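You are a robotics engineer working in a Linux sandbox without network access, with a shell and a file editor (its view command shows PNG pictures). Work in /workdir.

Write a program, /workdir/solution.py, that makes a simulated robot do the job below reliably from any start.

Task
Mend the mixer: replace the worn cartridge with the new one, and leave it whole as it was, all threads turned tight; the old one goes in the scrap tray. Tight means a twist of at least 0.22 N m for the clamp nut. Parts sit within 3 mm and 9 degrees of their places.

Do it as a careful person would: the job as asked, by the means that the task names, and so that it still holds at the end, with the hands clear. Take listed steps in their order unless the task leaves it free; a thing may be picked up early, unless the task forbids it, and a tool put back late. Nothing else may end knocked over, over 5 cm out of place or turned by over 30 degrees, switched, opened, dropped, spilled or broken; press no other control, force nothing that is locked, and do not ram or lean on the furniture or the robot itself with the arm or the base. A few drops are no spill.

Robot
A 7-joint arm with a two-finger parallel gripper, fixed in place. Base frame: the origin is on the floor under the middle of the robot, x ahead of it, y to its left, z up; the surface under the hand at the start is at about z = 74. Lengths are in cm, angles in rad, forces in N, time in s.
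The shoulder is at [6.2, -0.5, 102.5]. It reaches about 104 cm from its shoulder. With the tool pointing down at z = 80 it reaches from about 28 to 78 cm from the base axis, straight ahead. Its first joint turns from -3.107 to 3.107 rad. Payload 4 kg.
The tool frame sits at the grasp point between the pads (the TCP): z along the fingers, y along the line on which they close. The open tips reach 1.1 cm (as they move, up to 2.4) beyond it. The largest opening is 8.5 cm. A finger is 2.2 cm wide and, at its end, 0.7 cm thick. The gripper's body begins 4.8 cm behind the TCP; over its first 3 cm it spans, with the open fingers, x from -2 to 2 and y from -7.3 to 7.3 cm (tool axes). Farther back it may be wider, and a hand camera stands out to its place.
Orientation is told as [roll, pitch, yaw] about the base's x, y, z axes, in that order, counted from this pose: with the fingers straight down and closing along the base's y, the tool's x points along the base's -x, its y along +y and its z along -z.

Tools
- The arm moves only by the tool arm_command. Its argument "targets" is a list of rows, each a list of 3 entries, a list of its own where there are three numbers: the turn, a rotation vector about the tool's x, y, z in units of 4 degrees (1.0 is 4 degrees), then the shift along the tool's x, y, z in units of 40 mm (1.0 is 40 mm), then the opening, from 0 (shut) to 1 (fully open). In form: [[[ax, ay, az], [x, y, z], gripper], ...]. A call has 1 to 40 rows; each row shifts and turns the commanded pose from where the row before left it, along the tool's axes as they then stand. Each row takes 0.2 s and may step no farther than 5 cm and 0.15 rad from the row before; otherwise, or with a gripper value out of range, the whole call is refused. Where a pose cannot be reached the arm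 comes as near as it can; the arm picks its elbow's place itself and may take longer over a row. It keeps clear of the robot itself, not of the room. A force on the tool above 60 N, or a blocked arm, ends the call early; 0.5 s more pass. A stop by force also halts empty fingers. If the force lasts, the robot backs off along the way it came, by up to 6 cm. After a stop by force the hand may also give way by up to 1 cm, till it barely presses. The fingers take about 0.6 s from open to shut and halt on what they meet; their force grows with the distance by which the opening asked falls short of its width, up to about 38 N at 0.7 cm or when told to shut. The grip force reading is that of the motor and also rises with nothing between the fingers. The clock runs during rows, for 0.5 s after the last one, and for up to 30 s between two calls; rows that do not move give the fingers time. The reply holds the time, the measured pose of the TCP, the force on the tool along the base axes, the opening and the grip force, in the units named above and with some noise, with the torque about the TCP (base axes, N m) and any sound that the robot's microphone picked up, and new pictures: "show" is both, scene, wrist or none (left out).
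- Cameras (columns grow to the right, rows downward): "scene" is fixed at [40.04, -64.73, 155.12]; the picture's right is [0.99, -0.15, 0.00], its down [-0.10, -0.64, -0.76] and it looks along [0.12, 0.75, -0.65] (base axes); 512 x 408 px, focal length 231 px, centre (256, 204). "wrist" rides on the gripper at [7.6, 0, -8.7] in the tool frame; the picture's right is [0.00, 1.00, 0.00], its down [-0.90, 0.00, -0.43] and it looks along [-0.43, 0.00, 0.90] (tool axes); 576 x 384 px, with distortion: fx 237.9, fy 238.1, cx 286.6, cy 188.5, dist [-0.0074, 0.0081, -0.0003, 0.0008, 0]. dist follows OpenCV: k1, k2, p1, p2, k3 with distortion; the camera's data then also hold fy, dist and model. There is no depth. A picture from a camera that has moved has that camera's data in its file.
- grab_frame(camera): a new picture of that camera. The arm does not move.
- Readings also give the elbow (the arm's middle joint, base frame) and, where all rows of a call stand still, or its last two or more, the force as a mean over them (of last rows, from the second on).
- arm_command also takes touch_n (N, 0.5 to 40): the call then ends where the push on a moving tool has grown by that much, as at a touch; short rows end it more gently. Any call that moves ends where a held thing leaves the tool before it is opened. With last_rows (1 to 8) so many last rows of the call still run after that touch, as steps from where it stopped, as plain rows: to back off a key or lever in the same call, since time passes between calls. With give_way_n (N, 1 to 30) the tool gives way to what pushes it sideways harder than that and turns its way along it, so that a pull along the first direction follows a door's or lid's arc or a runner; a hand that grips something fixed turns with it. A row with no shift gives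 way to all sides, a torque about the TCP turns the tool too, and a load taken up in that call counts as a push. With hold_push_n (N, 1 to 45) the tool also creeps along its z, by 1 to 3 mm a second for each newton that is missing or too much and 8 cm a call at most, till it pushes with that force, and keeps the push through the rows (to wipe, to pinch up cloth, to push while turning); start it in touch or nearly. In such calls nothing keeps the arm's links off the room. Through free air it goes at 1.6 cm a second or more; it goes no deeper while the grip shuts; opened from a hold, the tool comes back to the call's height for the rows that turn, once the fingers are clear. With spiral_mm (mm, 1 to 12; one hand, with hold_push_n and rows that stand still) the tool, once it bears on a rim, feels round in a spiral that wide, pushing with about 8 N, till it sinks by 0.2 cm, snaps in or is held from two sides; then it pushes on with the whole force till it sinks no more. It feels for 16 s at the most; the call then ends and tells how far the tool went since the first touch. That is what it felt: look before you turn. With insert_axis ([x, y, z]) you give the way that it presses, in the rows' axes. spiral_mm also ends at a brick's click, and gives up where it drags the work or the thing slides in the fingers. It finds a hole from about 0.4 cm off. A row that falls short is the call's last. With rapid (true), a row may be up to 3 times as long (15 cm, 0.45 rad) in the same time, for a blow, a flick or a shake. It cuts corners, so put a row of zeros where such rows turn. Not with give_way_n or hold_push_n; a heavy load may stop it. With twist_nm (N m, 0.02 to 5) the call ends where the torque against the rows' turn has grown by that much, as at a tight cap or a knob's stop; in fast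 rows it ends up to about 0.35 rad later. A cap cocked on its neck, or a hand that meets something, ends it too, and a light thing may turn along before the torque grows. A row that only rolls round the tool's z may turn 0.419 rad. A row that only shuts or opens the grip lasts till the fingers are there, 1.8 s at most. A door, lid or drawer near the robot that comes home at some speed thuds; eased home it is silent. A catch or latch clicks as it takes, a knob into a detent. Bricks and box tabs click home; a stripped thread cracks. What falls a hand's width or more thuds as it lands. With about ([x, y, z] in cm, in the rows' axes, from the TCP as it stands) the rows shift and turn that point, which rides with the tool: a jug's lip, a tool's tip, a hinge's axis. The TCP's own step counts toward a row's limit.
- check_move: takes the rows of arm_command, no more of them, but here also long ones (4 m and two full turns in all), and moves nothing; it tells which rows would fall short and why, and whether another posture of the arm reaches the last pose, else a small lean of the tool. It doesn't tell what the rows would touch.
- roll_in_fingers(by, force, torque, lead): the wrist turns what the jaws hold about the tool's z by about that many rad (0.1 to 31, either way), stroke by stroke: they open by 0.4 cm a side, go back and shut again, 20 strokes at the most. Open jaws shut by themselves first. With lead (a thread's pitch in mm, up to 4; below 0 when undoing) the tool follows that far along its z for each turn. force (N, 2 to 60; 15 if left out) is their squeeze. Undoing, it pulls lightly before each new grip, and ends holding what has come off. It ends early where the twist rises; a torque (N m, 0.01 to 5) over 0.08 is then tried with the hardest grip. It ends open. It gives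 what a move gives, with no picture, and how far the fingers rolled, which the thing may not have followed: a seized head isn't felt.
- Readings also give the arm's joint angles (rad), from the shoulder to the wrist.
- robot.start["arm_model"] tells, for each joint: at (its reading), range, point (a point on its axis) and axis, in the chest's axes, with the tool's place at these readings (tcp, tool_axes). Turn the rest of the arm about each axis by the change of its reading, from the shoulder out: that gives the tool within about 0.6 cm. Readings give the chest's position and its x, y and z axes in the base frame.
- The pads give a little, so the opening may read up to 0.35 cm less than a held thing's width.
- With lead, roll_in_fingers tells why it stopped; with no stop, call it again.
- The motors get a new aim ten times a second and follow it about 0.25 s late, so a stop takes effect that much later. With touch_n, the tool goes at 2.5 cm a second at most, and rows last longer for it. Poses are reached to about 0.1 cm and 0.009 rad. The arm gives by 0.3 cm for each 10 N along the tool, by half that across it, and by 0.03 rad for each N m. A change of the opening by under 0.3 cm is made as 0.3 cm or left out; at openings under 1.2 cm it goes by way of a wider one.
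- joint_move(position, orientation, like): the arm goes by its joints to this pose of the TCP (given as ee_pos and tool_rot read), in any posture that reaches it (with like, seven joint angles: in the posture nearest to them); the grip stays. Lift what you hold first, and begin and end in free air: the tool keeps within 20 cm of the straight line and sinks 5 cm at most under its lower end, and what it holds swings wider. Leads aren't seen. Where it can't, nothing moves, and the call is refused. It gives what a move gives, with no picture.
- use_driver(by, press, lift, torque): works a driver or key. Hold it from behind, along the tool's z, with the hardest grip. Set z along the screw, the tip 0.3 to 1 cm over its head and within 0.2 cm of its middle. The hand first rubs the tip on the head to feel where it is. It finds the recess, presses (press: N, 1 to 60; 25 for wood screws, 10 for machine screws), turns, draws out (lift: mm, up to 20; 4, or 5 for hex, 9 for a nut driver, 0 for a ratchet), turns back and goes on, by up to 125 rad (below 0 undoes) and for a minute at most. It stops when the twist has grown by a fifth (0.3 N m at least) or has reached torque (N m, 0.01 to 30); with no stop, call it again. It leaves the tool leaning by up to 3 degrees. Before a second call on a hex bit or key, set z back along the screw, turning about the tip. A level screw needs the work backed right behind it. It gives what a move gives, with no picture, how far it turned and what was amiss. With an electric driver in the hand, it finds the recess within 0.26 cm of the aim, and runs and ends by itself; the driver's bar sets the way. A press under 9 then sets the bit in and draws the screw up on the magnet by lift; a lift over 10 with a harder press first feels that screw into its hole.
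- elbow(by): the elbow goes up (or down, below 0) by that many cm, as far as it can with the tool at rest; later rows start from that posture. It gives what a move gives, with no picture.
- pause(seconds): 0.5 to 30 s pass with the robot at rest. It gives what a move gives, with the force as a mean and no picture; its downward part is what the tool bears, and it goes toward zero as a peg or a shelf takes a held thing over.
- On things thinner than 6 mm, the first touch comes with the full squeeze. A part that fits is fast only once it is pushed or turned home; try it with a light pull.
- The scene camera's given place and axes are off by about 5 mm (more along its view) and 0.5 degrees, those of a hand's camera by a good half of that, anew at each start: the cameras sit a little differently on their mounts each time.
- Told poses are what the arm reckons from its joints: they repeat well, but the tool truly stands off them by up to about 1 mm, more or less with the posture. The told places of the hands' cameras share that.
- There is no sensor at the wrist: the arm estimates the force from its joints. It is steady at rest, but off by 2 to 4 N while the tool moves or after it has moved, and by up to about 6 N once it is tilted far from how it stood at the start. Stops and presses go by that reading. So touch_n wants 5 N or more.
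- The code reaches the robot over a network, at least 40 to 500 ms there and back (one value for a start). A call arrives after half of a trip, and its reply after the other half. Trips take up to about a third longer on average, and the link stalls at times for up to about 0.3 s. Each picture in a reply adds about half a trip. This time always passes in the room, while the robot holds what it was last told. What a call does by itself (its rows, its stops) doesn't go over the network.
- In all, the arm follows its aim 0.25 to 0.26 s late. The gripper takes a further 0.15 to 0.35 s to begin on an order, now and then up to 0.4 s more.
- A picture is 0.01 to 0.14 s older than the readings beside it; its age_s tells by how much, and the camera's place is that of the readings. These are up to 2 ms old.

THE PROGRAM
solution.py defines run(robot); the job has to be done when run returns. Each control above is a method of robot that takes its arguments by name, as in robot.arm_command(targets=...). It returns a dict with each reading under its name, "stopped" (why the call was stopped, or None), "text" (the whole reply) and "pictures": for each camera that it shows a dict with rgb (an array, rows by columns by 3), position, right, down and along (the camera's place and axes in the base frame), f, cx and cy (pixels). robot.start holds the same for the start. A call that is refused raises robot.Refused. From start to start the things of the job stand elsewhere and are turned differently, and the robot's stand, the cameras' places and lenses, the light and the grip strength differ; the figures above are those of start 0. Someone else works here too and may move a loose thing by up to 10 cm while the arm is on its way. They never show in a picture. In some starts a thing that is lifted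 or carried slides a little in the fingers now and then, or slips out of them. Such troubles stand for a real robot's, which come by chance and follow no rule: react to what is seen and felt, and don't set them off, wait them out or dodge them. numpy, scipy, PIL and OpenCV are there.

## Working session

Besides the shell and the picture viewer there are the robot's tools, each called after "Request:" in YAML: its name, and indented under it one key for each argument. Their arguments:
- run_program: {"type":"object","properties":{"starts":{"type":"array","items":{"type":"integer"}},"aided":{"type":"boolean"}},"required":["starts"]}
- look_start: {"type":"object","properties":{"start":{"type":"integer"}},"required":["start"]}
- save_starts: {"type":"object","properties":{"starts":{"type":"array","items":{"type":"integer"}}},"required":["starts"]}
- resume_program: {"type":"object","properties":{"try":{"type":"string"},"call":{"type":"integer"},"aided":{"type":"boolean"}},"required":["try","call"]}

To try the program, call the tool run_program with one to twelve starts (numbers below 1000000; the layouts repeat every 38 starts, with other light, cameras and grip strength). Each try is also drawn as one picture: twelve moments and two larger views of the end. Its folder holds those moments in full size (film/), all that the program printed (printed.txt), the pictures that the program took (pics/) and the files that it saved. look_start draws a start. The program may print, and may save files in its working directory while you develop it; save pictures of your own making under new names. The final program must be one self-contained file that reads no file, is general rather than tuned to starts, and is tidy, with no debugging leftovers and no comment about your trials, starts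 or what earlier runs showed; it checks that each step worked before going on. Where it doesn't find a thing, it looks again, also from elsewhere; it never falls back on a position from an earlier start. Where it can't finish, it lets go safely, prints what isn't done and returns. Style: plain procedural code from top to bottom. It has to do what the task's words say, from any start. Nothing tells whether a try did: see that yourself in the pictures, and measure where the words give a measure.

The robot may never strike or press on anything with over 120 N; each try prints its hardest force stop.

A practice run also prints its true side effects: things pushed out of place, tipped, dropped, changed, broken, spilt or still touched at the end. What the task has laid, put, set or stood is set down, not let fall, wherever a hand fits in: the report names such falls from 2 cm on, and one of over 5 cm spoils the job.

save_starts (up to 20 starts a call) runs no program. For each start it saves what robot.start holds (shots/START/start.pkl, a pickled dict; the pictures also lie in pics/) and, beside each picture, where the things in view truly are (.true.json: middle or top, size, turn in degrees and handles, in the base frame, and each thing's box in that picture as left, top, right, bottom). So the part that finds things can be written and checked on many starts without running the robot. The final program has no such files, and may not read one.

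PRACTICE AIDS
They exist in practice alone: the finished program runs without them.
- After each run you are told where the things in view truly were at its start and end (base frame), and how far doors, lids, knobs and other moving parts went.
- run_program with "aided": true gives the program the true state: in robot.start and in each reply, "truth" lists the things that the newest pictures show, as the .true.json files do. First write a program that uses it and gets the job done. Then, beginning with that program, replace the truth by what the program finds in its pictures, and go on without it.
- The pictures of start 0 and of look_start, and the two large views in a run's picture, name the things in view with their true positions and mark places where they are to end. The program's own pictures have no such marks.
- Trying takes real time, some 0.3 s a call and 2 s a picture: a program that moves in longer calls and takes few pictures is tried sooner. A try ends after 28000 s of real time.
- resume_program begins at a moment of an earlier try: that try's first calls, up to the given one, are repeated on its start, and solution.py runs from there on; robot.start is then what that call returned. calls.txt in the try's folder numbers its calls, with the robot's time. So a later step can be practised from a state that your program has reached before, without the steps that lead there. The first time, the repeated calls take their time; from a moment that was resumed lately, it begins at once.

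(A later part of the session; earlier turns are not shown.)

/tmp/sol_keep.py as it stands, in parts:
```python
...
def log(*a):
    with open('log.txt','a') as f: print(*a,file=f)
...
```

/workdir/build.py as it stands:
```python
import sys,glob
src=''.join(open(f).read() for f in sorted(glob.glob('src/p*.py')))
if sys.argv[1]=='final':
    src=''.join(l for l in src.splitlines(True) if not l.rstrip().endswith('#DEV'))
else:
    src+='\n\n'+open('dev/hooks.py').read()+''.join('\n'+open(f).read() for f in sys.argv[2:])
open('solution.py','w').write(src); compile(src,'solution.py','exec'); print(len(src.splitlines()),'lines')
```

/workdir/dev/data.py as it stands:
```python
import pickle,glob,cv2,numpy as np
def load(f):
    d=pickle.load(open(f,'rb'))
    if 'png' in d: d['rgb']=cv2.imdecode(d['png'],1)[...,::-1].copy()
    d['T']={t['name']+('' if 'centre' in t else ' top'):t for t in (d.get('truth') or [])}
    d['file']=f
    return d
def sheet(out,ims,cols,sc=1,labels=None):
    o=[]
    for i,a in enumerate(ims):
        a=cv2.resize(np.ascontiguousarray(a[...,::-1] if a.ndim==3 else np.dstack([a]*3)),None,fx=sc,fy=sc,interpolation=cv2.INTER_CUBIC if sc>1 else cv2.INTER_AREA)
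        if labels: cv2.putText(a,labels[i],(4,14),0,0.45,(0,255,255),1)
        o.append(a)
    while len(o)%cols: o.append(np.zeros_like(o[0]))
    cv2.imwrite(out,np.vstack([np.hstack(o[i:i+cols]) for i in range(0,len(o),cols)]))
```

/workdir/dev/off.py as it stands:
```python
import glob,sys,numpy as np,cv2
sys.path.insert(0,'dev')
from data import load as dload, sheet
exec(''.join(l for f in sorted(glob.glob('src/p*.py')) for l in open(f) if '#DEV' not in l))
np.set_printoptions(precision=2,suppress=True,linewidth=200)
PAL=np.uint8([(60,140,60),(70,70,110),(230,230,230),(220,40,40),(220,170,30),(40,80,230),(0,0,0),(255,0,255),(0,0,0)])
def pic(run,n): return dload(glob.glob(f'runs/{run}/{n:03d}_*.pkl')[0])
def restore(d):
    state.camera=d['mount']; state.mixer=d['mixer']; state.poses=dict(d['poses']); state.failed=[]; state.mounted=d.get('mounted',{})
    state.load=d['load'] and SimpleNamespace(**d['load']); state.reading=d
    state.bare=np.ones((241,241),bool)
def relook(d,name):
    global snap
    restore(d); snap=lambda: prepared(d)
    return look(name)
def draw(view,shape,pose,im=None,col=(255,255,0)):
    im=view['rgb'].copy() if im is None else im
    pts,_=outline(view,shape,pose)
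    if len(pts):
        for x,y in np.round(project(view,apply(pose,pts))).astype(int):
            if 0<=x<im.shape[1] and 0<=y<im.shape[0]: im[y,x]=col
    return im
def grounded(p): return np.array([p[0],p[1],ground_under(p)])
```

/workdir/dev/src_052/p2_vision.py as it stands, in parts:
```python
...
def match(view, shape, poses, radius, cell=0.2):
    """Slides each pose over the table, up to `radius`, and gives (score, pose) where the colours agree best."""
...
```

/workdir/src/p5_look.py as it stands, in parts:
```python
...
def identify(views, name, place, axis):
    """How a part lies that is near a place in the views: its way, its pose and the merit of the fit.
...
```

```bash
cd /workdir && python build.py final && grep -n "SETBACK" runs/053_start22/log.txt | head -2; n=$(grep -n "SETBACK" runs/053_start22/log.txt | head -1 | cut -d: -f1); sed -n "$((n-75)),$((n+12))p" runs/053_start22/log.txt | grep -v "   way" | cut -c1-260
```

```text
1257 lines
1114:SETBACK the arm does not get to its aim
1123:SETBACK the arm does not get to its aim
SIGHT lever merit 0.01 up [0.13 0.99 0.  ] [16.89 44.57] err [-31.15   4.74   0.01] yaw err -84.1 true tilt 90
      . travel<look_from t 992.1 p [23.8, 5.24, 93.38] [-0.007, 0.002, -2.845] F [-1.3, -1.5, -0.6] w 8.51 j [-1.4  0.4 -2.   2.4  0.4  1.  -0.6]  
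      . picture 126 look_from-inspect
      . travel<look_from t 995.1 p [31.18, 7.51, 93.39] [-0.002, 0.003, -1.346] F [0.3, -2.6, -0.5] w 8.51 j [-0.8  0.8 -1.8  2.2  0.8  1.3  0.4]  
      . picture 127 look_from-inspect
SIGHT lever merit 0.02 up [ 0.13 -0.99  0.  ] [31.3   6.94] err [-14.75 -33.05   0.01] yaw err 16.9 true tilt 90
      . travel<look_from t 1002.7 p [55.52, -8.56, 107.95] [0.001, 0.197, 2.972] F [-0.2, -0.7, -0.1] w 8.51 j [-0.9  0.6 -1.2  1.4  0.6  1.4 -0.5]  
      . picture 128 look_from-likely_places
      . travel<look_from t 1006.6 p [43.57, 33.3, 107.98] [0.007, 0.201, -2.412] F [-1.2, -0.4, 0.4] w 8.51 j [ 0.   0.6 -1.3  1.4  0.7  1.4 -0.5]  
      . picture 129 look_from-likely_places
      . travel<look_from t 1010.0 p [21.42, 61.36, 93.48] [-0.002, 0.0, -1.817] F [0.2, -1.5, -0.5] w 8.51 j [ 1.   1.1 -1.1  0.8  0.9  1.6 -0.4]  
      . picture 130 look_from-inspect
      . travel<look_from t 1013.2 p [22.62, 65.78, 93.61] [0.0, 0.0, -0.312] F [0.6, -1.6, 0.7] w 8.51 j [ 1.1  1.2 -1.2  0.5  1.1  1.7  1.3]  
      . picture 131 look_from-inspect
SIGHT lever merit 0.07 up [ 0.13 -0.99  0.  ] [25.51 75.94] err [-19.49  41.66   0.01] yaw err 148.8 true tilt 90
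      . travel<look_from t 1021.9 p [65.85, 17.02, 107.85] [-0.004, 0.2, -2.864] F [-0.4, 0.1, -1.4] w 8.51 j [-0.1  0.8 -1.   0.9  0.7  1.6 -0.4]  
      . picture 132 look_from-likely_places
      . travel<look_from t 1025.7 p [40.94, -19.97, 107.91] [-0.005, 0.2, 2.623] F [-0.5, -0.7, -1.5] w 8.51 j [-1.6  0.3 -1.3  1.7  0.3  1.2 -0.3]  
      . picture 133 look_from-likely_places
      . travel<look_from t 1030.7 p [25.13, 35.27, 107.88] [-0.001, 0.194, -2.065] F [-1.2, -1.0, 0.2] w 8.51 j [-1.7 -0.1 -2.6  1.7 -0.1  1.2  0.1]  
      . picture 134 look_from-likely_places
      . travel<look_from t 1033.7 p [15.23, 58.38, 93.46] [-0.002, -0.005, -1.725] F [-0.5, -1.0, 0.8] w 8.51 j [-1.5 -0.8 -2.6  1.1 -0.4  1.4  0.3]  
      . picture 135 look_from-inspect
      . travel<look_from t 1036.7 p [16.45, 66.01, 93.46] [0.002, -0.003, -0.224] F [0.6, 0.2, -0.8] w 8.51 j [-1.6 -1.  -2.6  0.6 -0.5  1.6  1.7]  
      . picture 136 look_from-inspect
SIGHT lever merit 0.01 up [ 0.13 -0.99  0.  ] [17.36 73.55] err [-30.81  39.52   0.01] yaw err -151.4 true tilt 90
      . travel<look_from t 1042.8 p [16.77, 45.9, 93.45] [-0.002, 0.002, -1.026] F [1.5, -1.3, -0.5] w 8.51 j [-1.3 -0.6 -2.2  1.6 -0.5  1.2  1.3]  ["out of reach, approached as far as the arm can: row 8 (row 8: the arm would meet the robot's body; short by 2.
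      . travel<look_from t 1043.7 p [16.79, 45.94, 93.43] [-0.002, 0.002, -1.026] F [1.5, -1.2, -0.4] w 8.51 j [-1.3 -0.6 -2.2  1.6 -0.5  1.2  1.3]  ["out of reach, approached as far as the arm can: row 1 (row 1: the arm would meet the robot's body; short by 2
      . travel<look_from t 1044.5 p [16.79, 45.94, 93.44] [-0.002, 0.002, -1.026] F [1.4, -1.3, -0.5] w 8.51 j [-1.3 -0.6 -2.2  1.6 -0.5  1.2  1.3]  ["out of reach, approached as far as the arm can: row 1 (row 1: the arm would meet the robot's body; short by 2
      . travel<look_from t 1045.3 p [16.79, 45.94, 93.44] [-0.002, 0.002, -1.026] F [1.4, -1.3, -0.5] w 8.51 j [-1.3 -0.6 -2.2  1.6 -0.5  1.2  1.3]  ["out of reach, approached as far as the arm can: row 1 (row 1: the arm would meet the robot's body; short by 2
      . travel<look_from t 1046.1 p [16.79, 45.94, 93.44] [-0.002, 0.002, -1.026] F [1.4, -1.3, -0.4] w 8.51 j [-1.3 -0.6 -2.2  1.6 -0.5  1.2  1.3]  ["out of reach, approached as far as the arm can: row 1 (row 1: the arm would meet the robot's body; short by 2
      . travel<look_from t 1046.9 p [16.79, 45.94, 93.44] [-0.002, 0.002, -1.026] F [1.4, -1.3, -0.5] w 8.51 j [-1.3 -0.6 -2.2  1.6 -0.5  1.2  1.3]  ["out of reach, approached as far as the arm can: row 1 (row 1: the arm would meet the robot's body; short by 2
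SETBACK the arm does not get to its aim
UNWIND [-1.293, -0.637, -2.222, 1.571, -0.534, 1.204, 1.288]
      . unwind<lay_out t 1047.7 p [16.8, 45.92, 93.56] [-0.002, 0.002, -1.026] F [1.1, -1.6, -0.8] w 8.51 j [-1.3 -0.6 -2.2  1.6 -0.5  1.2  1.3]  
      . unwind<lay_out t 1048.5 p [16.8, 45.93, 93.55] [-0.002, 0.002, -1.026] F [1.1, -1.5, -0.8] w 8.51 j [-1.3 -0.6 -2.2  1.6 -0.5  1.2  1.3]  ["out of reach, approached as far as the arm can: row 1 (row 1: the arm would meet the robot's body; short by 2."]
      . unwind<lay_out t 1049.3 p [16.8, 45.93, 93.55] [-0.002, 0.002, -1.026] F [1.0, -1.6, -0.9] w 8.51 j [-1.3 -0.6 -2.2  1.6 -0.5  1.2  1.3]  ["out of reach, approached as far as the arm can: row 1 (row 1: the arm would meet the robot's body; short by 2."]
      . unwind<lay_out t 1050.2 p [16.8, 45.93, 93.55] [-0.002, 0.002, -1.026] F [1.2, -1.6, -0.9] w 8.51 j [-1.3 -0.6 -2.2  1.6 -0.5  1.2  1.3]  ["out of reach, approached as far as the arm can: row 1 (row 1: the arm would meet the robot's body; short by 2."]
      . unwind<lay_out t 1051.0 p [16.8, 45.93, 93.55] [-0.002, 0.002, -1.026] F [1.2, -1.5, -0.9] w 8.51 j [-1.3 -0.6 -2.2  1.6 -0.5  1.2  1.3]  ["out of reach, approached as far as the arm can: row 1 (row 1: the arm would meet the robot's body; short by 2."]
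      . unwind<lay_out t 1051.8 p [16.8, 45.93, 93.55] [-0.002, 0.002, -1.026] F [1.2, -1.6, -0.9] w 8.51 j [-1.3 -0.6 -2.2  1.6 -0.5  1.2  1.3]  ["out of reach, approached as far as the arm can: row 1 (row 1: the arm would meet the robot's body; short by 2."]
      . unwind<lay_out t 1052.6 p [16.8, 45.93, 93.55] [-0.002, 0.002, -1.026] F [1.1, -1.5, -0.9] w 8.51 j [-1.3 -0.6 -2.2  1.6 -0.5  1.2  1.3]  ["out of reach, approached as far as the arm can: row 1 (row 1: the arm would meet the robot's body; short by 2."]
SETBACK the arm does not get to its aim
UNWIND [-1.293, -0.635, -2.222, 1.569, -0.532, 1.206, 1.288]
      . unwind<lay_out t 1053.4 p [16.8, 45.93, 93.55] [-0.002, 0.002, -1.026] F [1.2, -1.6, -1.0] w 8.51 j [-1.3 -0.6 -2.2  1.6 -0.5  1.2  1.3]  
      . unwind<lay_out t 1054.3 p [16.8, 45.93, 93.55] [-0.002, 0.002, -1.026] F [1.1, -1.6, -0.9] w 8.51 j [-1.3 -0.6 -2.2  1.6 -0.5  1.2  1.3]  ["out of reach, approached as far as the arm can: row 1 (row 1: the arm would meet the robot's body; short by 2."]
```

```bash
cd /workdir && grep -v "   way\|      \. " runs/053_start8023/log.txt | cut -c1-200 | head -120
```

```text
plate 0.25 [62.2 15.2]
mixer 0.27 [62.4 18.3] 0.0
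mixer 0.38 [62.4 19. ] 0.0
MIXER share 0.66 [62.5  19.08] err (array([-0.  ,  0.08]), np.float64(-0.1)) mount [0.06 0.04 0.03] [ 0.17  0.26 -0.58]
   felt top lever 8 0.0
SIGHT scrap tray merit 0.57 up [0. 0. 1.] [52.52  0.29] err [-0.08  0.09  0.  ] yaw err -90.4 true tilt 0
SIGHT new cartridge merit 0.78 up [0. 0. 1.] [64.33  2.74] err [-0.02 -0.   -0.03] yaw err -1.1 true tilt 0
DROP 7.199037178550372
   felt top lever 0 -0.66
SIGHT lever merit 0.87 up [-0.08  0.   -1.  ] [60.44 44.15] err [-0.02  0.05  0.1 ] yaw err 179.1 true tilt 175
SHIFT lever 4.0
PLAN lever [60.52 43.77 77.89  4.75  0.21  0.  ] -> [38.56 39.69 77.89  4.71  0.21  0.  ]
   hover share 0.91
   carrying height lever 7.0
   put down lever 0.02
SIGHT lever merit 0.80 up [-0.08  0.   -1.  ] [38.59 40.09] err [0.03 0.   0.1 ] yaw err 179.2 true tilt 175
PLAN lever [38.65 40.85 77.77  4.72 -0.42  0.  ] -> [39.33 39.75 76.7   5.84  1.15 -0.  ]
   hover share 0.81
   carrying height lever 7.0
   put down lever 0.16
SIGHT lever merit 0.36 up [0.13 0.99 0.  ] [38.57 39.76] err [-0.08 -0.86  0.01] yaw err -88.4 true tilt 90
SIGHT lever merit 0.09 up [0.13 0.99 0.  ] [74.94 42.46] err [34.64  1.28  0.01] yaw err -56.8 true tilt 90
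SIGHT lever merit 0.18 up [0.13 0.99 0.  ] [76.96  5.81] err [ 36.63 -35.39   0.01] yaw err -56.2 true tilt 90
SIGHT lever merit 0.07 up [0. 0. 1.] [17.22 61.35] err [-21.01  20.25   0.11] yaw err -64.6 true tilt 90
SIGHT lever merit 0.16 up [0.13 0.99 0.  ] [77.11  5.82] err [ 36.73 -35.42   0.01] yaw err -54.9 true tilt 90
SIGHT lever merit 0.10 up [0.45 0.   0.89] [72.31 22.22] err [ 34.78 -24.62  -0.43] yaw err 138.7 true tilt 90
SIGHT lever merit 0.09 up [0. 0. 1.] [16.86 69.16] err [-21.6   22.65   0.11] yaw err 121.8 true tilt 90
SIGHT lever merit 0.06 up [ 0.13 -0.99  0.  ] [82.79  2.26] err [ 41.38 -40.25   0.01] yaw err 39.3 true tilt 90
SIGHT lever merit 0.15 up [ 0.13 -0.99  0.  ] [74.84 44.39] err [35.02 -2.31  0.01] yaw err 128.8 true tilt 90
SIGHT lever merit 0.17 up [0.13 0.99 0.  ] [76.88  6.01] err [ 36.66 -35.11   0.01] yaw err -58.5 true tilt 90
SIGHT lever merit 0.10 up [0. 0. 1.] [17.57 70.64] err [-20.75  29.55   0.11] yaw err -62.8 true tilt 90
SIGHT lever merit 0.09 up [0.13 0.99 0.  ] [75.49 23.39] err [ 35.59 -17.55   0.01] yaw err -65.0 true tilt 90
SIGHT lever merit 0.07 up [ 0.13 -0.99  0.  ] [21.32 22.9 ] err [-16.94 -24.07   0.01] yaw err 157.6 true tilt 90
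SIGHT lever merit 0.02 up [ 0.13 -0.99  0.  ] [56.82 13.73] err [ 18.58 -33.24   0.01] yaw err 157.9 true tilt 90
PLAN lever [38.28 45.02 76.76  4.34 -0.21  0.  ] -> [40.3  43.52 78.54  4.35  0.2  -1.06]
   hover share 0.5
   carrying height lever 7.0
   put down lever -0.21
SIGHT lever merit 0.77 up [0. 0. 1.] [38.84 40.48] err [ 0.07  0.08 -0.1 ] yaw err -0.9 true tilt 0
SHIFT lever 4.0
PLAN lever [38.84 40.48 76.81  4.16  0.    0.  ] -> [38.5  40.08 76.81  4.71  0.    0.  ]
   hover share 0.61
   carrying height lever 7.0
   put down lever -0.03
SIGHT lever merit 0.80 up [0. 0. 1.] [38.52 40.14] err [ 0.02  0.06 -0.1 ] yaw err 0.0 true tilt 0
PLAN lever [38.52 40.14 76.81  1.57  0.    0.  ] -> [62.5  19.08 89.65  3.14  0.   -0.  ]
   hover share 0.79
   early touch 1.59
   early touch 0.9
   early touch 0.48
   entry lever 0.35
   after spiral 0.15
   felt top lever 8 0.03
DROP 3.725154659271025
   felt top lever 0 -0.64
SIGHT lever merit 0.85 up [-0.08  0.   -1.  ] [54.91 51.03] err [-0.01  0.    0.1 ] yaw err 178.9 true tilt 175
SHIFT lever 4.0
PLAN lever [55.15 50.72 77.89  5.22  0.21  0.  ] -> [38.56 39.69 77.89  4.71  0.21 -0.  ]
   hover share 0.88
   carrying height lever 7.0
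SETBACK the lever has slipped
   felt top lever 0 -0.57
SIGHT lever merit 0.83 up [-0.08  0.   -1.  ] [55.99 51.35] err [0.07 0.04 0.1 ] yaw err 179.3 true tilt 175
SHIFT lever 4.0
PLAN lever [56.41 50.73 77.77  2.08 -0.42  0.  ] -> [41.43 43.83 77.77  4.71 -0.42 -0.  ]
   hover share 0.77
   carrying height lever 7.0
   put down lever -0.0
SIGHT lever merit 0.77 up [-0.08  0.   -1.  ] [41.47 43.2 ] err [0.03 0.03 0.1 ] yaw err -179.6 true tilt 175
PLAN lever [41.43 42.13 77.59  1.6  -0.61  0.  ] -> [41.04 43.63 77.01  2.17  0.96 -0.  ]
   hover share 0.82
   carrying height lever 7.0
   put down lever 0.01
SIGHT lever merit 0.52 up [0.13 0.99 0.  ] [41.17 42.98] err [-0.06  0.1   0.01] yaw err -90.0 true tilt 90
PLAN lever [38.67 38.35 76.76  3.79  0.21  0.  ] -> [38.21 41.   78.54  3.83 -0.2   1.06]
   hover share 0.67
   carrying height lever 7.0
   put down lever -0.09
SIGHT lever merit 0.76 up [0. 0. 1.] [41.17 43.16] err [ 0.05  0.04 -0.1 ] yaw err 0.1 true tilt 0
PLAN lever [41.17 43.16 76.81  3.88  0.    0.  ] -> [62.5  19.08 89.65  3.14  0.   -0.  ]
   hover share 0.58
   entry lever 0.12
   felt top lever 8 0.01
DROP 1.8158663065226541
   felt top lever 0 -0.63
SIGHT lever merit 0.16 up [0.45 0.   0.89] [75.83  4.09] err [ 27.77 -39.15  -0.63] yaw err -125.7 true tilt 0
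SIGHT lever merit 0.75 up [0. 0. 1.] [49.61 48.34] err [ 0.05  0.07 -0.1 ] yaw err -0.4 true tilt 0
PLAN lever [49.61 48.34 76.81  3.9   0.    0.  ] -> [62.5  19.08 89.65  3.14  0.   -0.  ]
   hover share 0.5
SETBACK the lever has slipped
   felt top lever 0 -0.63
SIGHT lever merit 0.19 up [0.13 0.99 0.  ] [76.88  6.  ] err [  2.44 -51.57   0.31] yaw err -123.3 true tilt 175
SIGHT lever merit 0.09 up [0.13 0.99 0.  ] [74.94 42.32] err [  0.37 -15.34   0.31] yaw err -120.3 true tilt 175
SIGHT lever merit 0.08 up [-0.08  0.   -1.  ] [19.9  46.64] err [-52.84 -16.5    0.1 ] yaw err 59.2 true tilt 175
SIGHT lever merit 0.19 up [0.13 0.99 0.  ] [76.51  5.91] err [  2.24 -51.57   0.31] yaw err -126.8 true tilt 175
SIGHT lever merit 0.08 up [0. 0. 1.] [17.39 71.72] err [-55.38  14.14   0.41] yaw err -122.7 true tilt 175
SIGHT lever merit 0.07 up [ 0.13 -0.99  0.  ] [82.81  2.3 ] err [  7.09 -56.73   0.31] yaw err -23.4 true tilt 175
SIGHT lever merit 0.19 up [0.13 0.99 0.  ] [76.99  5.81] err [  2.38 -51.88   0.31] yaw err -119.5 true tilt 175
SIGHT lever merit 0.09 up [0. 0. 1.] [16.73 74.19] err [-56.07  16.6    0.41] yaw err -122.2 true tilt 175
SIGHT lever merit 0.06 up [ 0.13 -0.99  0.  ] [21.35 22.81] err [-51.14 -40.66   0.31] yaw err 95.8 true tilt 175
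SIGHT lever merit 0.08 up [0.13 0.99 0.  ] [71.34 22.5 ] err [ -0.03 -40.64   0.31] yaw err 52.4 true tilt 175
SIGHT lever merit 0.01 up [0.13 0.99 0.  ] [47.41 11.53] err [-25.63 -51.94   0.31] yaw err 21.5 true tilt 175
SETBACK the lever is not in sight
   felt top lever 0 -0.63
SIGHT lever merit 0.18 up [0.13 0.99 0.  ] [76.92  5.96] err [  2.47 -51.62   0.31] yaw err -123.0 true tilt 175
SIGHT lever merit 0.12 up [ 0.13 -0.99  0.  ] [72.39 16.49] err [  0.36 -40.72   0.31] yaw err -103.7 true tilt 175
SIGHT lever merit 0.10 up [0.13 0.99 0.  ] [74.95 41.91] err [  0.38 -15.75   0.31] yaw err -120.4 true tilt 175
SIGHT lever merit 0.07 up [ 0.13 -0.99  0.  ] [22.84 46.65] err [-51.27 -16.55   0.31] yaw err 65.9 true tilt 175
SIGHT lever merit 0.19 up [0.13 0.99 0.  ] [76.46  5.93] err [  2.19 -51.54   0.31] yaw err -126.8 true tilt 175
SIGHT lever merit 0.09 up [0. 0. 1.] [17.5  73.01] err [-55.26  15.42   0.41] yaw err -122.9 true tilt 175
SIGHT lever merit 0.09 up [ 0.13 -0.99  0.  ] [82.51  2.36] err [  6.79 -56.68   0.31] yaw err -23.2 true tilt 175
SIGHT lever merit 0.15 up [ 0.13 -0.99  0.  ] [74.84 44.39] err [  0.73 -18.81   0.31] yaw err 65.8 true tilt 175
SIGHT lever merit 0.20 up [0.13 0.99 0.  ] [76.93  5.99] err [  2.48 -51.59   0.31] yaw err -122.9 true tilt 175
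SIGHT lever merit 0.08 up [0.45 0.   0.89] [15.92 73.14] err [-55.73  15.81  -0.13] yaw err -143.1 true tilt 175
SIGHT lever merit 0.07 up [ 0.13 -0.99  0.  ] [73.58 27.94] err [ -0.53 -29.46   0.31] yaw err -65.5 true tilt 175
SIGHT lever merit 0.08 up [ 0.13 -0.99  0.  ] [21.37 24.01] err [-51.77 -39.46   0.31] yaw err 84.2 true tilt 175
SIGHT lever merit 0.01 up [ 0.13 -0.99  0.  ] [56.82 13.5 ] err [-15.77 -49.98   0.31] yaw err 94.0 true tilt 175
SETBACK the lever is not in sight
   felt top lever 0 -0.58
SIGHT lever merit 0.18 up [0.13 0.99 0.  ] [76.89  5.77] err [  2.28 -51.91   0.31] yaw err -119.5 true tilt 175
```

```bash
cd /workdir && cat > /tmp/t.py <<'E'
# how well does one pale part pass for another?
exec(open('dev/off.py').read())
import re,collections,time
D=collections.defaultdict(list); N=collections.Counter(); PALES=('lever','trim dome','worn cartridge')
runs=sorted(r[5:] for r in glob.glob('runs/0[34]*') if r[5:8]>='034')[int(sys.argv[1])::2]; t0=time.time()
for run in runs[::-1]:
    try: L=open(f'runs/{run}/log.txt').read().split('\n')
    except OSError: continue
    pics=[]; seen=set()
    for l in L:
        if time.time()-t0>420: break
        if m:=re.match(r'\s+\. picture (\d+) look_from-inspect',l): pics.append(int(m[1]))
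        if (m:=re.match(r'SIGHT (lever|trim dome|worn cartridge|new cartridge) merit (\S+) up \[(.*?)\] \[(.*?)\]',l)) and float(m[2])>0.42 and (m[1],m[3]) not in seen and N[m[1],m[3]]<5:
            seen.add((m[1],m[3])); N[m[1],m[3]]+=1; place=np.array([*map(float,m[4].split()),74])
            try: views=[relook(pic(run,n),m[1]) for n in pics[-2:]]
            except IndexError: continue
            for other in PALES:
                if other!=m[1]: D[m[1],other].append(round(float(identify(views,other,place,np.zeros(2)).merit),2))
for k in sorted(D): print(k,len(D[k]),sorted(D[k])[::-1][:6])
E
export OMP_NUM_THREADS=1; (timeout 570 python /tmp/t.py 0 >/tmp/0.txt & timeout 570 python /tmp/t.py 1 >/tmp/1.txt; wait); cat /tmp/0.txt /tmp/1.txt; for s in 8034 8007 16; do echo == $s; grep -v "   way\|      \. \|carrying\|merit 0.[01]\|felt top lever 0\|early" runs/053_start$s/log.txt | cut -c1-135 | sed -n '8,$p' | grep -v "hover\|PLAN\|put down" ; done
```

```text
('lever', 'trim dome') 15 [0.3, 0.3, 0.3, 0.26, 0.23, 0.21]
('lever', 'worn cartridge') 15 [0.38, 0.37, 0.33, 0.33, 0.32, 0.32]
('new cartridge', 'lever') 7 [0.17, 0.17, 0.16, 0.13, 0.13, 0.12]
('new cartridge', 'trim dome') 7 [0.17, 0.14, 0.13, 0.13, 0.12, 0.11]
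('new cartridge', 'worn cartridge') 7 [0.74, 0.74, 0.73, 0.72, 0.71, 0.54]
('trim dome', 'lever') 12 [0.3, 0.24, 0.23, 0.23, 0.2, 0.19]
('trim dome', 'worn cartridge') 12 [0.36, 0.35, 0.28, 0.25, 0.22, 0.22]
('worn cartridge', 'lever') 10 [0.45, 0.39, 0.38, 0.38, 0.34, 0.26]
('worn cartridge', 'trim dome') 10 [0.43, 0.42, 0.41, 0.4, 0.32, 0.2]
('lever', 'trim dome') 17 [0.31, 0.28, 0.27, 0.27, 0.23, 0.23]
('lever', 'worn cartridge') 17 [0.44, 0.43, 0.42, 0.38, 0.37, 0.35]
('new cartridge', 'lever') 6 [0.2, 0.17, 0.17, 0.17, 0.16, 0.13]
('new cartridge', 'trim dome') 6 [0.16, 0.14, 0.13, 0.12, 0.12, 0.11]
('new cartridge', 'worn cartridge') 6 [0.75, 0.72, 0.72, 0.71, 0.67, 0.57]
('trim dome', 'lever') 11 [0.26, 0.25, 0.23, 0.23, 0.22, 0.21]
('trim dome', 'worn cartridge') 11 [0.35, 0.34, 0.27, 0.24, 0.22, 0.22]
('worn cartridge', 'lever') 9 [0.39, 0.38, 0.37, 0.37, 0.25, 0.25]
('worn cartridge', 'trim dome') 9 [0.41, 0.39, 0.39, 0.39, 0.25, 0.21]
== 8034
DROP 4.142096262923016
SIGHT lever merit 0.90 up [-0.08  0.   -1.  ] [55.83 40.36] err [ 0.12 -0.05  0.1 ] yaw err 179.3 true tilt 175
SHIFT lever 4.0
SIGHT lever merit 0.86 up [-0.08  0.   -1.  ] [40.7  36.96] err [ 0.04 -0.04  0.1 ] yaw err 179.1 true tilt 175
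SIGHT lever merit 0.52 up [0.13 0.99 0.  ] [46.31 42.87] err [0.05 0.14 0.01] yaw err -90.6 true tilt 90
SIGHT lever merit 0.77 up [0. 0. 1.] [46.37 43.02] err [ 0.15 -0.04 -0.1 ] yaw err 0.1 true tilt 0
   entry lever 0.16
   felt top lever 8 0.0
DROP 2.0376953223741854
SIGHT lever merit 0.75 up [0. 0. 1.] [49.   46.84] err [ 0.12  0.01 -0.1 ] yaw err 1.0 true tilt 0
   entry lever 0.2
   felt top lever 8 0.02
DROP 5.20103854274946
SIGHT lever merit 0.91 up [-0.08  0.   -1.  ] [55.9  39.82] err [ 0.02 -0.08  0.1 ] yaw err -179.8 true tilt 175
SHIFT lever 4.0
SIGHT lever merit 0.86 up [-0.08  0.   -1.  ] [40.66 37.02] err [ 0.1  -0.09  0.1 ] yaw err 179.9 true tilt 175
SIGHT lever merit 0.53 up [0.13 0.99 0.  ] [46.29 42.83] err [0.03 0.1  0.01] yaw err -90.5 true tilt 90
SIGHT lever merit 0.78 up [0. 0. 1.] [46.38 43.14] err [ 0.09  0.   -0.1 ] yaw err 0.7 true tilt 0
SETBACK the lever has slipped
SIGHT lever merit 0.53 up [-0.08  0.   -1.  ] [71.25 47.82] err [ 0.02 -0.06  0.1 ] yaw err -179.2 true tilt 175
SHIFT lever 4.0
SIGHT lever merit 0.85 up [-0.08  0.   -1.  ] [40.59 42.99] err [ 0.03 -0.02  0.1 ] yaw err 178.9 true tilt 175
SIGHT lever merit 0.47 up [0.13 0.99 0.  ] [43.54 39.88] err [0.29 0.3  0.01] yaw err -91.4 true tilt 90
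SIGHT lever merit 0.80 up [0. 0. 1.] [42.75 39.92] err [ 0.13  0.01 -0.1 ] yaw err 0.7 true tilt 0
   entry lever 1.69
   after spiral 1.68
SETBACK the lever does not go in
SIGHT lever merit 0.79 up [0. 0. 1.] [49.59 46.03] err [ 0.09 -0.01 -0.1 ] yaw err 0.4 true tilt 0
   entry lever 0.15
   felt top lever 8 0.01
DROP 7.949342802163977
SIGHT lever merit 0.83 up [-0.08  0.   -1.  ] [44.38 52.46] err [ 0.16 -0.04  0.1 ] yaw err -179.4 true tilt 175
SIGHT lever merit 0.55 up [0.13 0.99 0.  ] [40.24 33.97] err [-0.05  0.08  0.01] yaw err -90.1 true tilt 90
SIGHT lever merit 0.77 up [0. 0. 1.] [40.55 34.5 ] err [ 0.07 -0.   -0.1 ] yaw err 0.0 true tilt 0
   entry lever 0.17
   felt top lever 8 0.0
== 8007
DROP 4.354515010346561
SIGHT lever merit 0.86 up [-0.08  0.   -1.  ] [55.26 46.7 ] err [ 0.08 -0.02  0.1 ] yaw err 179.9 true tilt 175
SIGHT lever merit 0.45 up [0.13 0.99 0.  ] [53.93 44.27] err [ 0.08 -0.09  0.01] yaw err -89.2 true tilt 90
SHIFT lever 0.6
SIGHT lever merit 0.46 up [0.13 0.99 0.  ] [50.48 44.05] err [0.11 0.01 0.01] yaw err -91.1 true tilt 90
UNWIND [-2.766, -1.628, -2.758, 0.154, -1.367, 1.967, 0.784]
SIGHT lever merit 0.75 up [0. 0. 1.] [47.7  44.73] err [ 0.01  0.01 -0.1 ] yaw err -0.8 true tilt 0
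SHIFT lever 4.0
SIGHT lever merit 0.71 up [0. 0. 1.] [50.51 44.06] err [ 0.03  0.   -0.1 ] yaw err -0.2 true tilt 0
   entry lever 0.14
   felt top lever 8 0.0
DROP 6.1887685456235975
SIGHT lever merit 0.86 up [-0.08  0.   -1.  ] [59.36 45.38] err [ 0.02 -0.07  0.1 ] yaw err 179.0 true tilt 175
SHIFT lever 4.0
SIGHT lever merit 0.81 up [-0.08  0.   -1.  ] [41.58 38.04] err [ 0.03 -0.04  0.1 ] yaw err 179.4 true tilt 175
SIGHT lever merit 0.49 up [0.13 0.99 0.  ] [44.35 40.79] err [-0.02  0.07  0.01] yaw err -89.8 true tilt 90
SIGHT lever merit 0.80 up [0. 0. 1.] [44.54 41.23] err [ 0.04 -0.06 -0.1 ] yaw err 0.9 true tilt 0
   entry lever 0.18
   felt top lever 8 -0.02
DROP 3.5270955208368067
SIGHT lever merit 0.89 up [-0.08  0.   -1.  ] [51.48 33.66] err [0.03 0.01 0.1 ] yaw err -179.9 true tilt 175
SHIFT lever 4.0
SETBACK the lever has slipped
SIGHT lever merit 0.86 up [-0.08  0.   -1.  ] [45.46 37.95] err [ 0.07 -0.08  0.1 ] yaw err -179.8 true tilt 175
SIGHT lever merit 0.44 up [0.13 0.99 0.  ] [53.77 44.33] err [ 0.17 -0.12  0.01] yaw err -90.5 true tilt 90
SHIFT lever 0.6
SIGHT lever merit 0.48 up [0.13 0.99 0.  ] [50.42 43.99] err [ 0.14 -0.04  0.01] yaw err -91.0 true tilt 90
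UNWIND [0.319, 1.714, -1.564, 0.182, 0.529, 1.838, 0.632]
SIGHT lever merit 0.74 up [0. 0. 1.] [48.1  44.59] err [ 0.03 -0.04 -0.1 ] yaw err -0.3 true tilt 0
SHIFT lever 4.0
SIGHT lever merit 0.73 up [0. 0. 1.] [50.45 44.03] err [-0.04 -0.02 -0.1 ] yaw err 0.0 true tilt 0
   entry lever 0.15
   felt top lever 8 0.01
DROP 8.383270422614089
SIGHT lever merit 0.59 up [0.13 0.99 0.  ] [62.39 37.25] err [ 0.03 -0.15  0.01] yaw err -89.9 true tilt 90
SHIFT lever 0.6
SIGHT lever merit 0.48 up [0.13 0.99 0.  ] [50.53 44.14] err [0.13 0.01 0.01] yaw err -90.6 true tilt 90
SIGHT lever merit 0.78 up [0. 0. 1.] [47.69 43.76] err [ 0.04  0.02 -0.1 ] yaw err -0.1 true tilt 0
SHIFT lever 4.0
SIGHT lever merit 0.71 up [0. 0. 1.] [50.45 44.07] err [-0.03  0.03 -0.1 ] yaw err 0.3 true tilt 0
   entry lever 0.18
   felt top lever 8 -0.01
== 16
DROP 3.243823965426815
SIGHT lever merit 0.85 up [-0.08  0.   -1.  ] [57.32 48.14] err [-0.02 -0.04  0.1 ] yaw err 179.0 true tilt 175
SHIFT lever 4.0
SIGHT lever merit 0.83 up [-0.08  0.   -1.  ] [40.52 36.95] err [-0.04 -0.04  0.1 ] yaw err 179.2 true tilt 175
SIGHT lever merit 0.48 up [0.13 0.99 0.  ] [46.1  42.67] err [-0.1   0.06  0.01] yaw err -89.4 true tilt 90
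SIGHT lever merit 0.74 up [0. 0. 1.] [45.77 42.24] err [ 0.03 -0.04 -0.1 ] yaw err 0.6 true tilt 0
   entry lever 0.17
   felt top lever 8 0.0
DROP 2.512543170913216
SIGHT lever merit 0.83 up [-0.08  0.   -1.  ] [56.25 51.35] err [-0.   -0.02  0.1 ] yaw err 179.2 true tilt 175
SHIFT lever 4.0
SIGHT lever merit 0.84 up [-0.08  0.   -1.  ] [40.49 37.06] err [-0.07 -0.03  0.1 ] yaw err 179.2 true tilt 175
SIGHT lever merit 0.51 up [0.13 0.99 0.  ] [46.33 42.75] err [0.   0.06 0.01] yaw err -89.8 true tilt 90
SIGHT lever merit 0.75 up [0. 0. 1.] [45.88 42.62] err [ 0.02 -0.05 -0.1 ] yaw err 0.6 true tilt 0
   entry lever 0.21
   felt top lever 8 0.0
DROP 7.763322036301786
SIGHT lever merit 0.90 up [-0.08  0.   -1.  ] [59.54 41.98] err [ 0.02 -0.    0.1 ] yaw err 179.8 true tilt 175
SHIFT lever 4.0
SIGHT lever merit 0.81 up [-0.08  0.   -1.  ] [40.56 36.99] err [ 0.   -0.01  0.1 ] yaw err 178.9 true tilt 175
SIGHT lever merit 0.43 up [0.13 0.99 0.  ] [45.96 42.83] err [-0.05  0.19  0.01] yaw err -87.6 true tilt 90
SIGHT lever merit 0.76 up [0. 0. 1.] [46.48 43.5 ] err [-0.04 -0.01 -0.1 ] yaw err 0.4 true tilt 0
   entry lever 0.16
   felt top lever 8 0.02
DROP 3.432808378485875
SIGHT lever merit 0.62 up [0.45 0.   0.89] [50.12 45.88] err [ 0.36  0.4  -0.03] yaw err -3.3 true tilt 28
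SIGHT lever merit 0.79 up [0. 0. 1.] [49.14 45.93] err [ 0.04 -0.05 -0.1 ] yaw err 0.4 true tilt 0
   entry lever 0.2
   felt top lever 8 0.01
```

```bash
cd /workdir && cat dev/falls.py; cat > /tmp/t.py <<'E'
import glob,re,numpy as np,collections
D=collections.defaultdict(list)
for f in sorted(glob.glob('runs/0[2345]*/log.txt')):
    last=None; pend=None
    for l in open(f):
        if m:=re.search(r' t \S+ p \[(.*?)\]',l): last=np.array(eval(m[1]))
        if m:=re.match(r'SETBACK the (.*) (has slipped|was let go)',l): pend=(m[1],m[2],last)
        if pend and (m:=re.match(r'SIGHT '+pend[0]+r' merit (\S+) up \[(.*?)\] \[(.*?)\] err \[(.*?)\]',l)):
            p=np.array([*map(float,m[3].split())])-np.array([*map(float,m[4].split())])[:2]
            D[pend[0],pend[1],'high' if pend[2][2]>86 else 'low'].append(round(float(np.linalg.norm(p-pend[2][:2])))); pend=None
for k in sorted(D): print(k,sorted(D[k]))
E
python /tmp/t.py
```

```text
import glob,re,numpy as np
out=[]
P=lambda l:np.array(eval(re.search(r' p (\[[^\]]*\])',l).group(1)))
for f in sorted(glob.glob('runs/*/log.txt')):
    L=open(f).read().split('\n'); mixer=None
    for i,l in enumerate(L):
        if l.startswith('MIXER'): mixer=np.array(re.search(r'\[([^\]]*)\]',l).group(1).split(),float)
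        m=re.match(r'SETBACK the (.*) (has slipped|was let go)',l)
        if m:
            ps=[x for x in L[max(0,i-12):i] if ' p [' in x]
            k=[j for j,x in enumerate(ps) if 'left the tool' in x]; k=k[-1] if k else len(ps)-2
            p,q=P(ps[k]),P(ps[k-1]); s=None
            for x in L[i:]:
                if x.startswith('SIGHT '+m.group(1)) and float(x.split('merit')[1].split()[0])>.4: s=x; break
                if 'grasp<take_off' in x: break
            if s:
                a=re.findall(r'\[([^\]]*)\]',s); up=np.array(a[0].split(),float); at=np.array(a[1].split(),float); d=np.linalg.norm(at-p[:2])
            else: up,d=np.zeros(3),-1
            out.append((m.group(2)[4:],m.group(1),p[2]-76.5,np.linalg.norm((p-q)[:2])>1,(p[:2]-mixer).round(0),d,up[2],f[5:-8]))
for o in sorted(out,key=lambda o:(o[0],o[3],o[1],o[2])): print('%-8s %-15s h %4.1f moving %d rel %-12s went %5.1f up %5.2f %s'%o)
('clamp nut', 'has slipped', 'high') [14, 15, 15, 16, 19, 20, 21]
('clamp nut', 'has slipped', 'low') [0, 0]
('clamp nut', 'was let go', 'high') [0, 2, 2, 4, 6, 8, 15, 25, 27, 41]
('clamp nut', 'was let go', 'low') [0, 0]
('lever', 'has slipped', 'high') [3, 4, 6, 7, 7, 14, 15, 16, 17, 17, 18, 18, 19, 22, 24, 26, 26, 28]
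('lever', 'has slipped', 'low') [1, 1, 1, 1, 1, 2, 3, 3, 3, 4, 4, 5, 6, 6, 7]
('lever', 'was let go', 'high') [0, 1, 1, 4, 8, 8, 9, 10, 13, 15, 28, 29, 41]
('lever', 'was let go', 'low') [0, 0, 1, 3, 10]
('limit ring', 'has slipped', 'high') [0, 3, 4, 4, 4, 4, 5, 5, 15, 19, 20, 22, 24, 29]
('limit ring', 'has slipped', 'low') [0, 3]
('limit ring', 'was let go', 'high') [0, 2, 6, 6, 7, 7, 15, 15, 19]
('limit ring', 'was let go', 'low') [1]
('new cartridge', 'has slipped', 'high') [0, 0, 0, 0, 0, 1, 1, 2, 2, 5, 6, 15, 15, 30, 32]
('new cartridge', 'was let go', 'high') [0, 2, 2, 6, 9, 10]
('trim dome', 'has slipped', 'high') [2, 2, 6, 8, 16, 19, 19, 19, 19, 19, 19, 19, 31, 107]
('trim dome', 'has slipped', 'low') [0, 2, 6, 12]
('trim dome', 'was let go', 'high') [0, 1, 2, 2, 2, 3, 5, 6, 11, 18, 18, 20, 20, 24]
('trim dome', 'was let go', 'low') [0, 2, 2, 2, 35]
('worn cartridge', 'has slipped', 'high') [1, 4, 5, 5, 6, 7, 18, 30, 30, 30]
('worn cartridge', 'was let go', 'high') [0, 1, 2, 2, 4, 4, 7, 8]
```

```bash
cd /workdir && ls && ls dev && wc -l src/* && cat build.py dev/ed.py
```

```text
build.py
dev
pics
runs
shots
solution.py
src
start0
L
a1.py
arm1.py
cases.pkl
cases.py
cls.py
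d1.py
d2.py
data.py
e1.py
e10.py
e2.py
e3.py
e4.py
e5.py
e6.py
e7.py
e8.py
e9.py
ed.py
face.py
falls.py
felt.py
geo1.py
geo2.py
geo3.py
hooks.py
ident.py
lay.png
lay.py
lever.py
lever_report.py
levers.pkl
lib.py
m1.py
mc.py
mc2.py
mc3.py
mc3.sh
merits.py
mounts.pkl
off.py
plan1.py
plan2.py
raw.py
rawsheet.py
round_parts.png
solution_final_034.py
src_019
src_024
src_028
src_029
src_031
src_032
src_034
src_041
src_042
src_050
src_052
t1.py
t2.py
tile.py
v0.py
v1.py
x_drop.py
x_lever.py
x_near.py
x_reset.py
x_slip.py
x_under.py
x_wedge.py
yaw.py
  194 src/p1_model.py
  190 src/p2_vision.py
  201 src/p3_arm.py
  225 src/p4_plan.py
  163 src/p5_look.py
  309 src/p6_job.py
 1282 total
import sys,glob
src=''.join(open(f).read() for f in sorted(glob.glob('src/p*.py')))
if sys.argv[1]=='final':
    src=''.join(l for l in src.splitlines(True) if not l.rstrip().endswith('#DEV'))
else:
    src+='\n\n'+open('dev/hooks.py').read()+''.join('\n'+open(f).read() for f in sys.argv[2:])
open('solution.py','w').write(src); compile(src,'solution.py','exec'); print(len(src.splitlines()),'lines')
def sub(f,a,b,n=1):
    s=open(f).read(); assert s.count(a)>=1,(f,a); open(f,'w').write(s.replace(a,b) if n==0 else s.replace(a,b,n))
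p1,p2,p3,p4,p5,p6=['src/'+x for x in('p1_model.py','p2_vision.py','p3_arm.py','p4_plan.py','p5_look.py','p6_job.py')]
```

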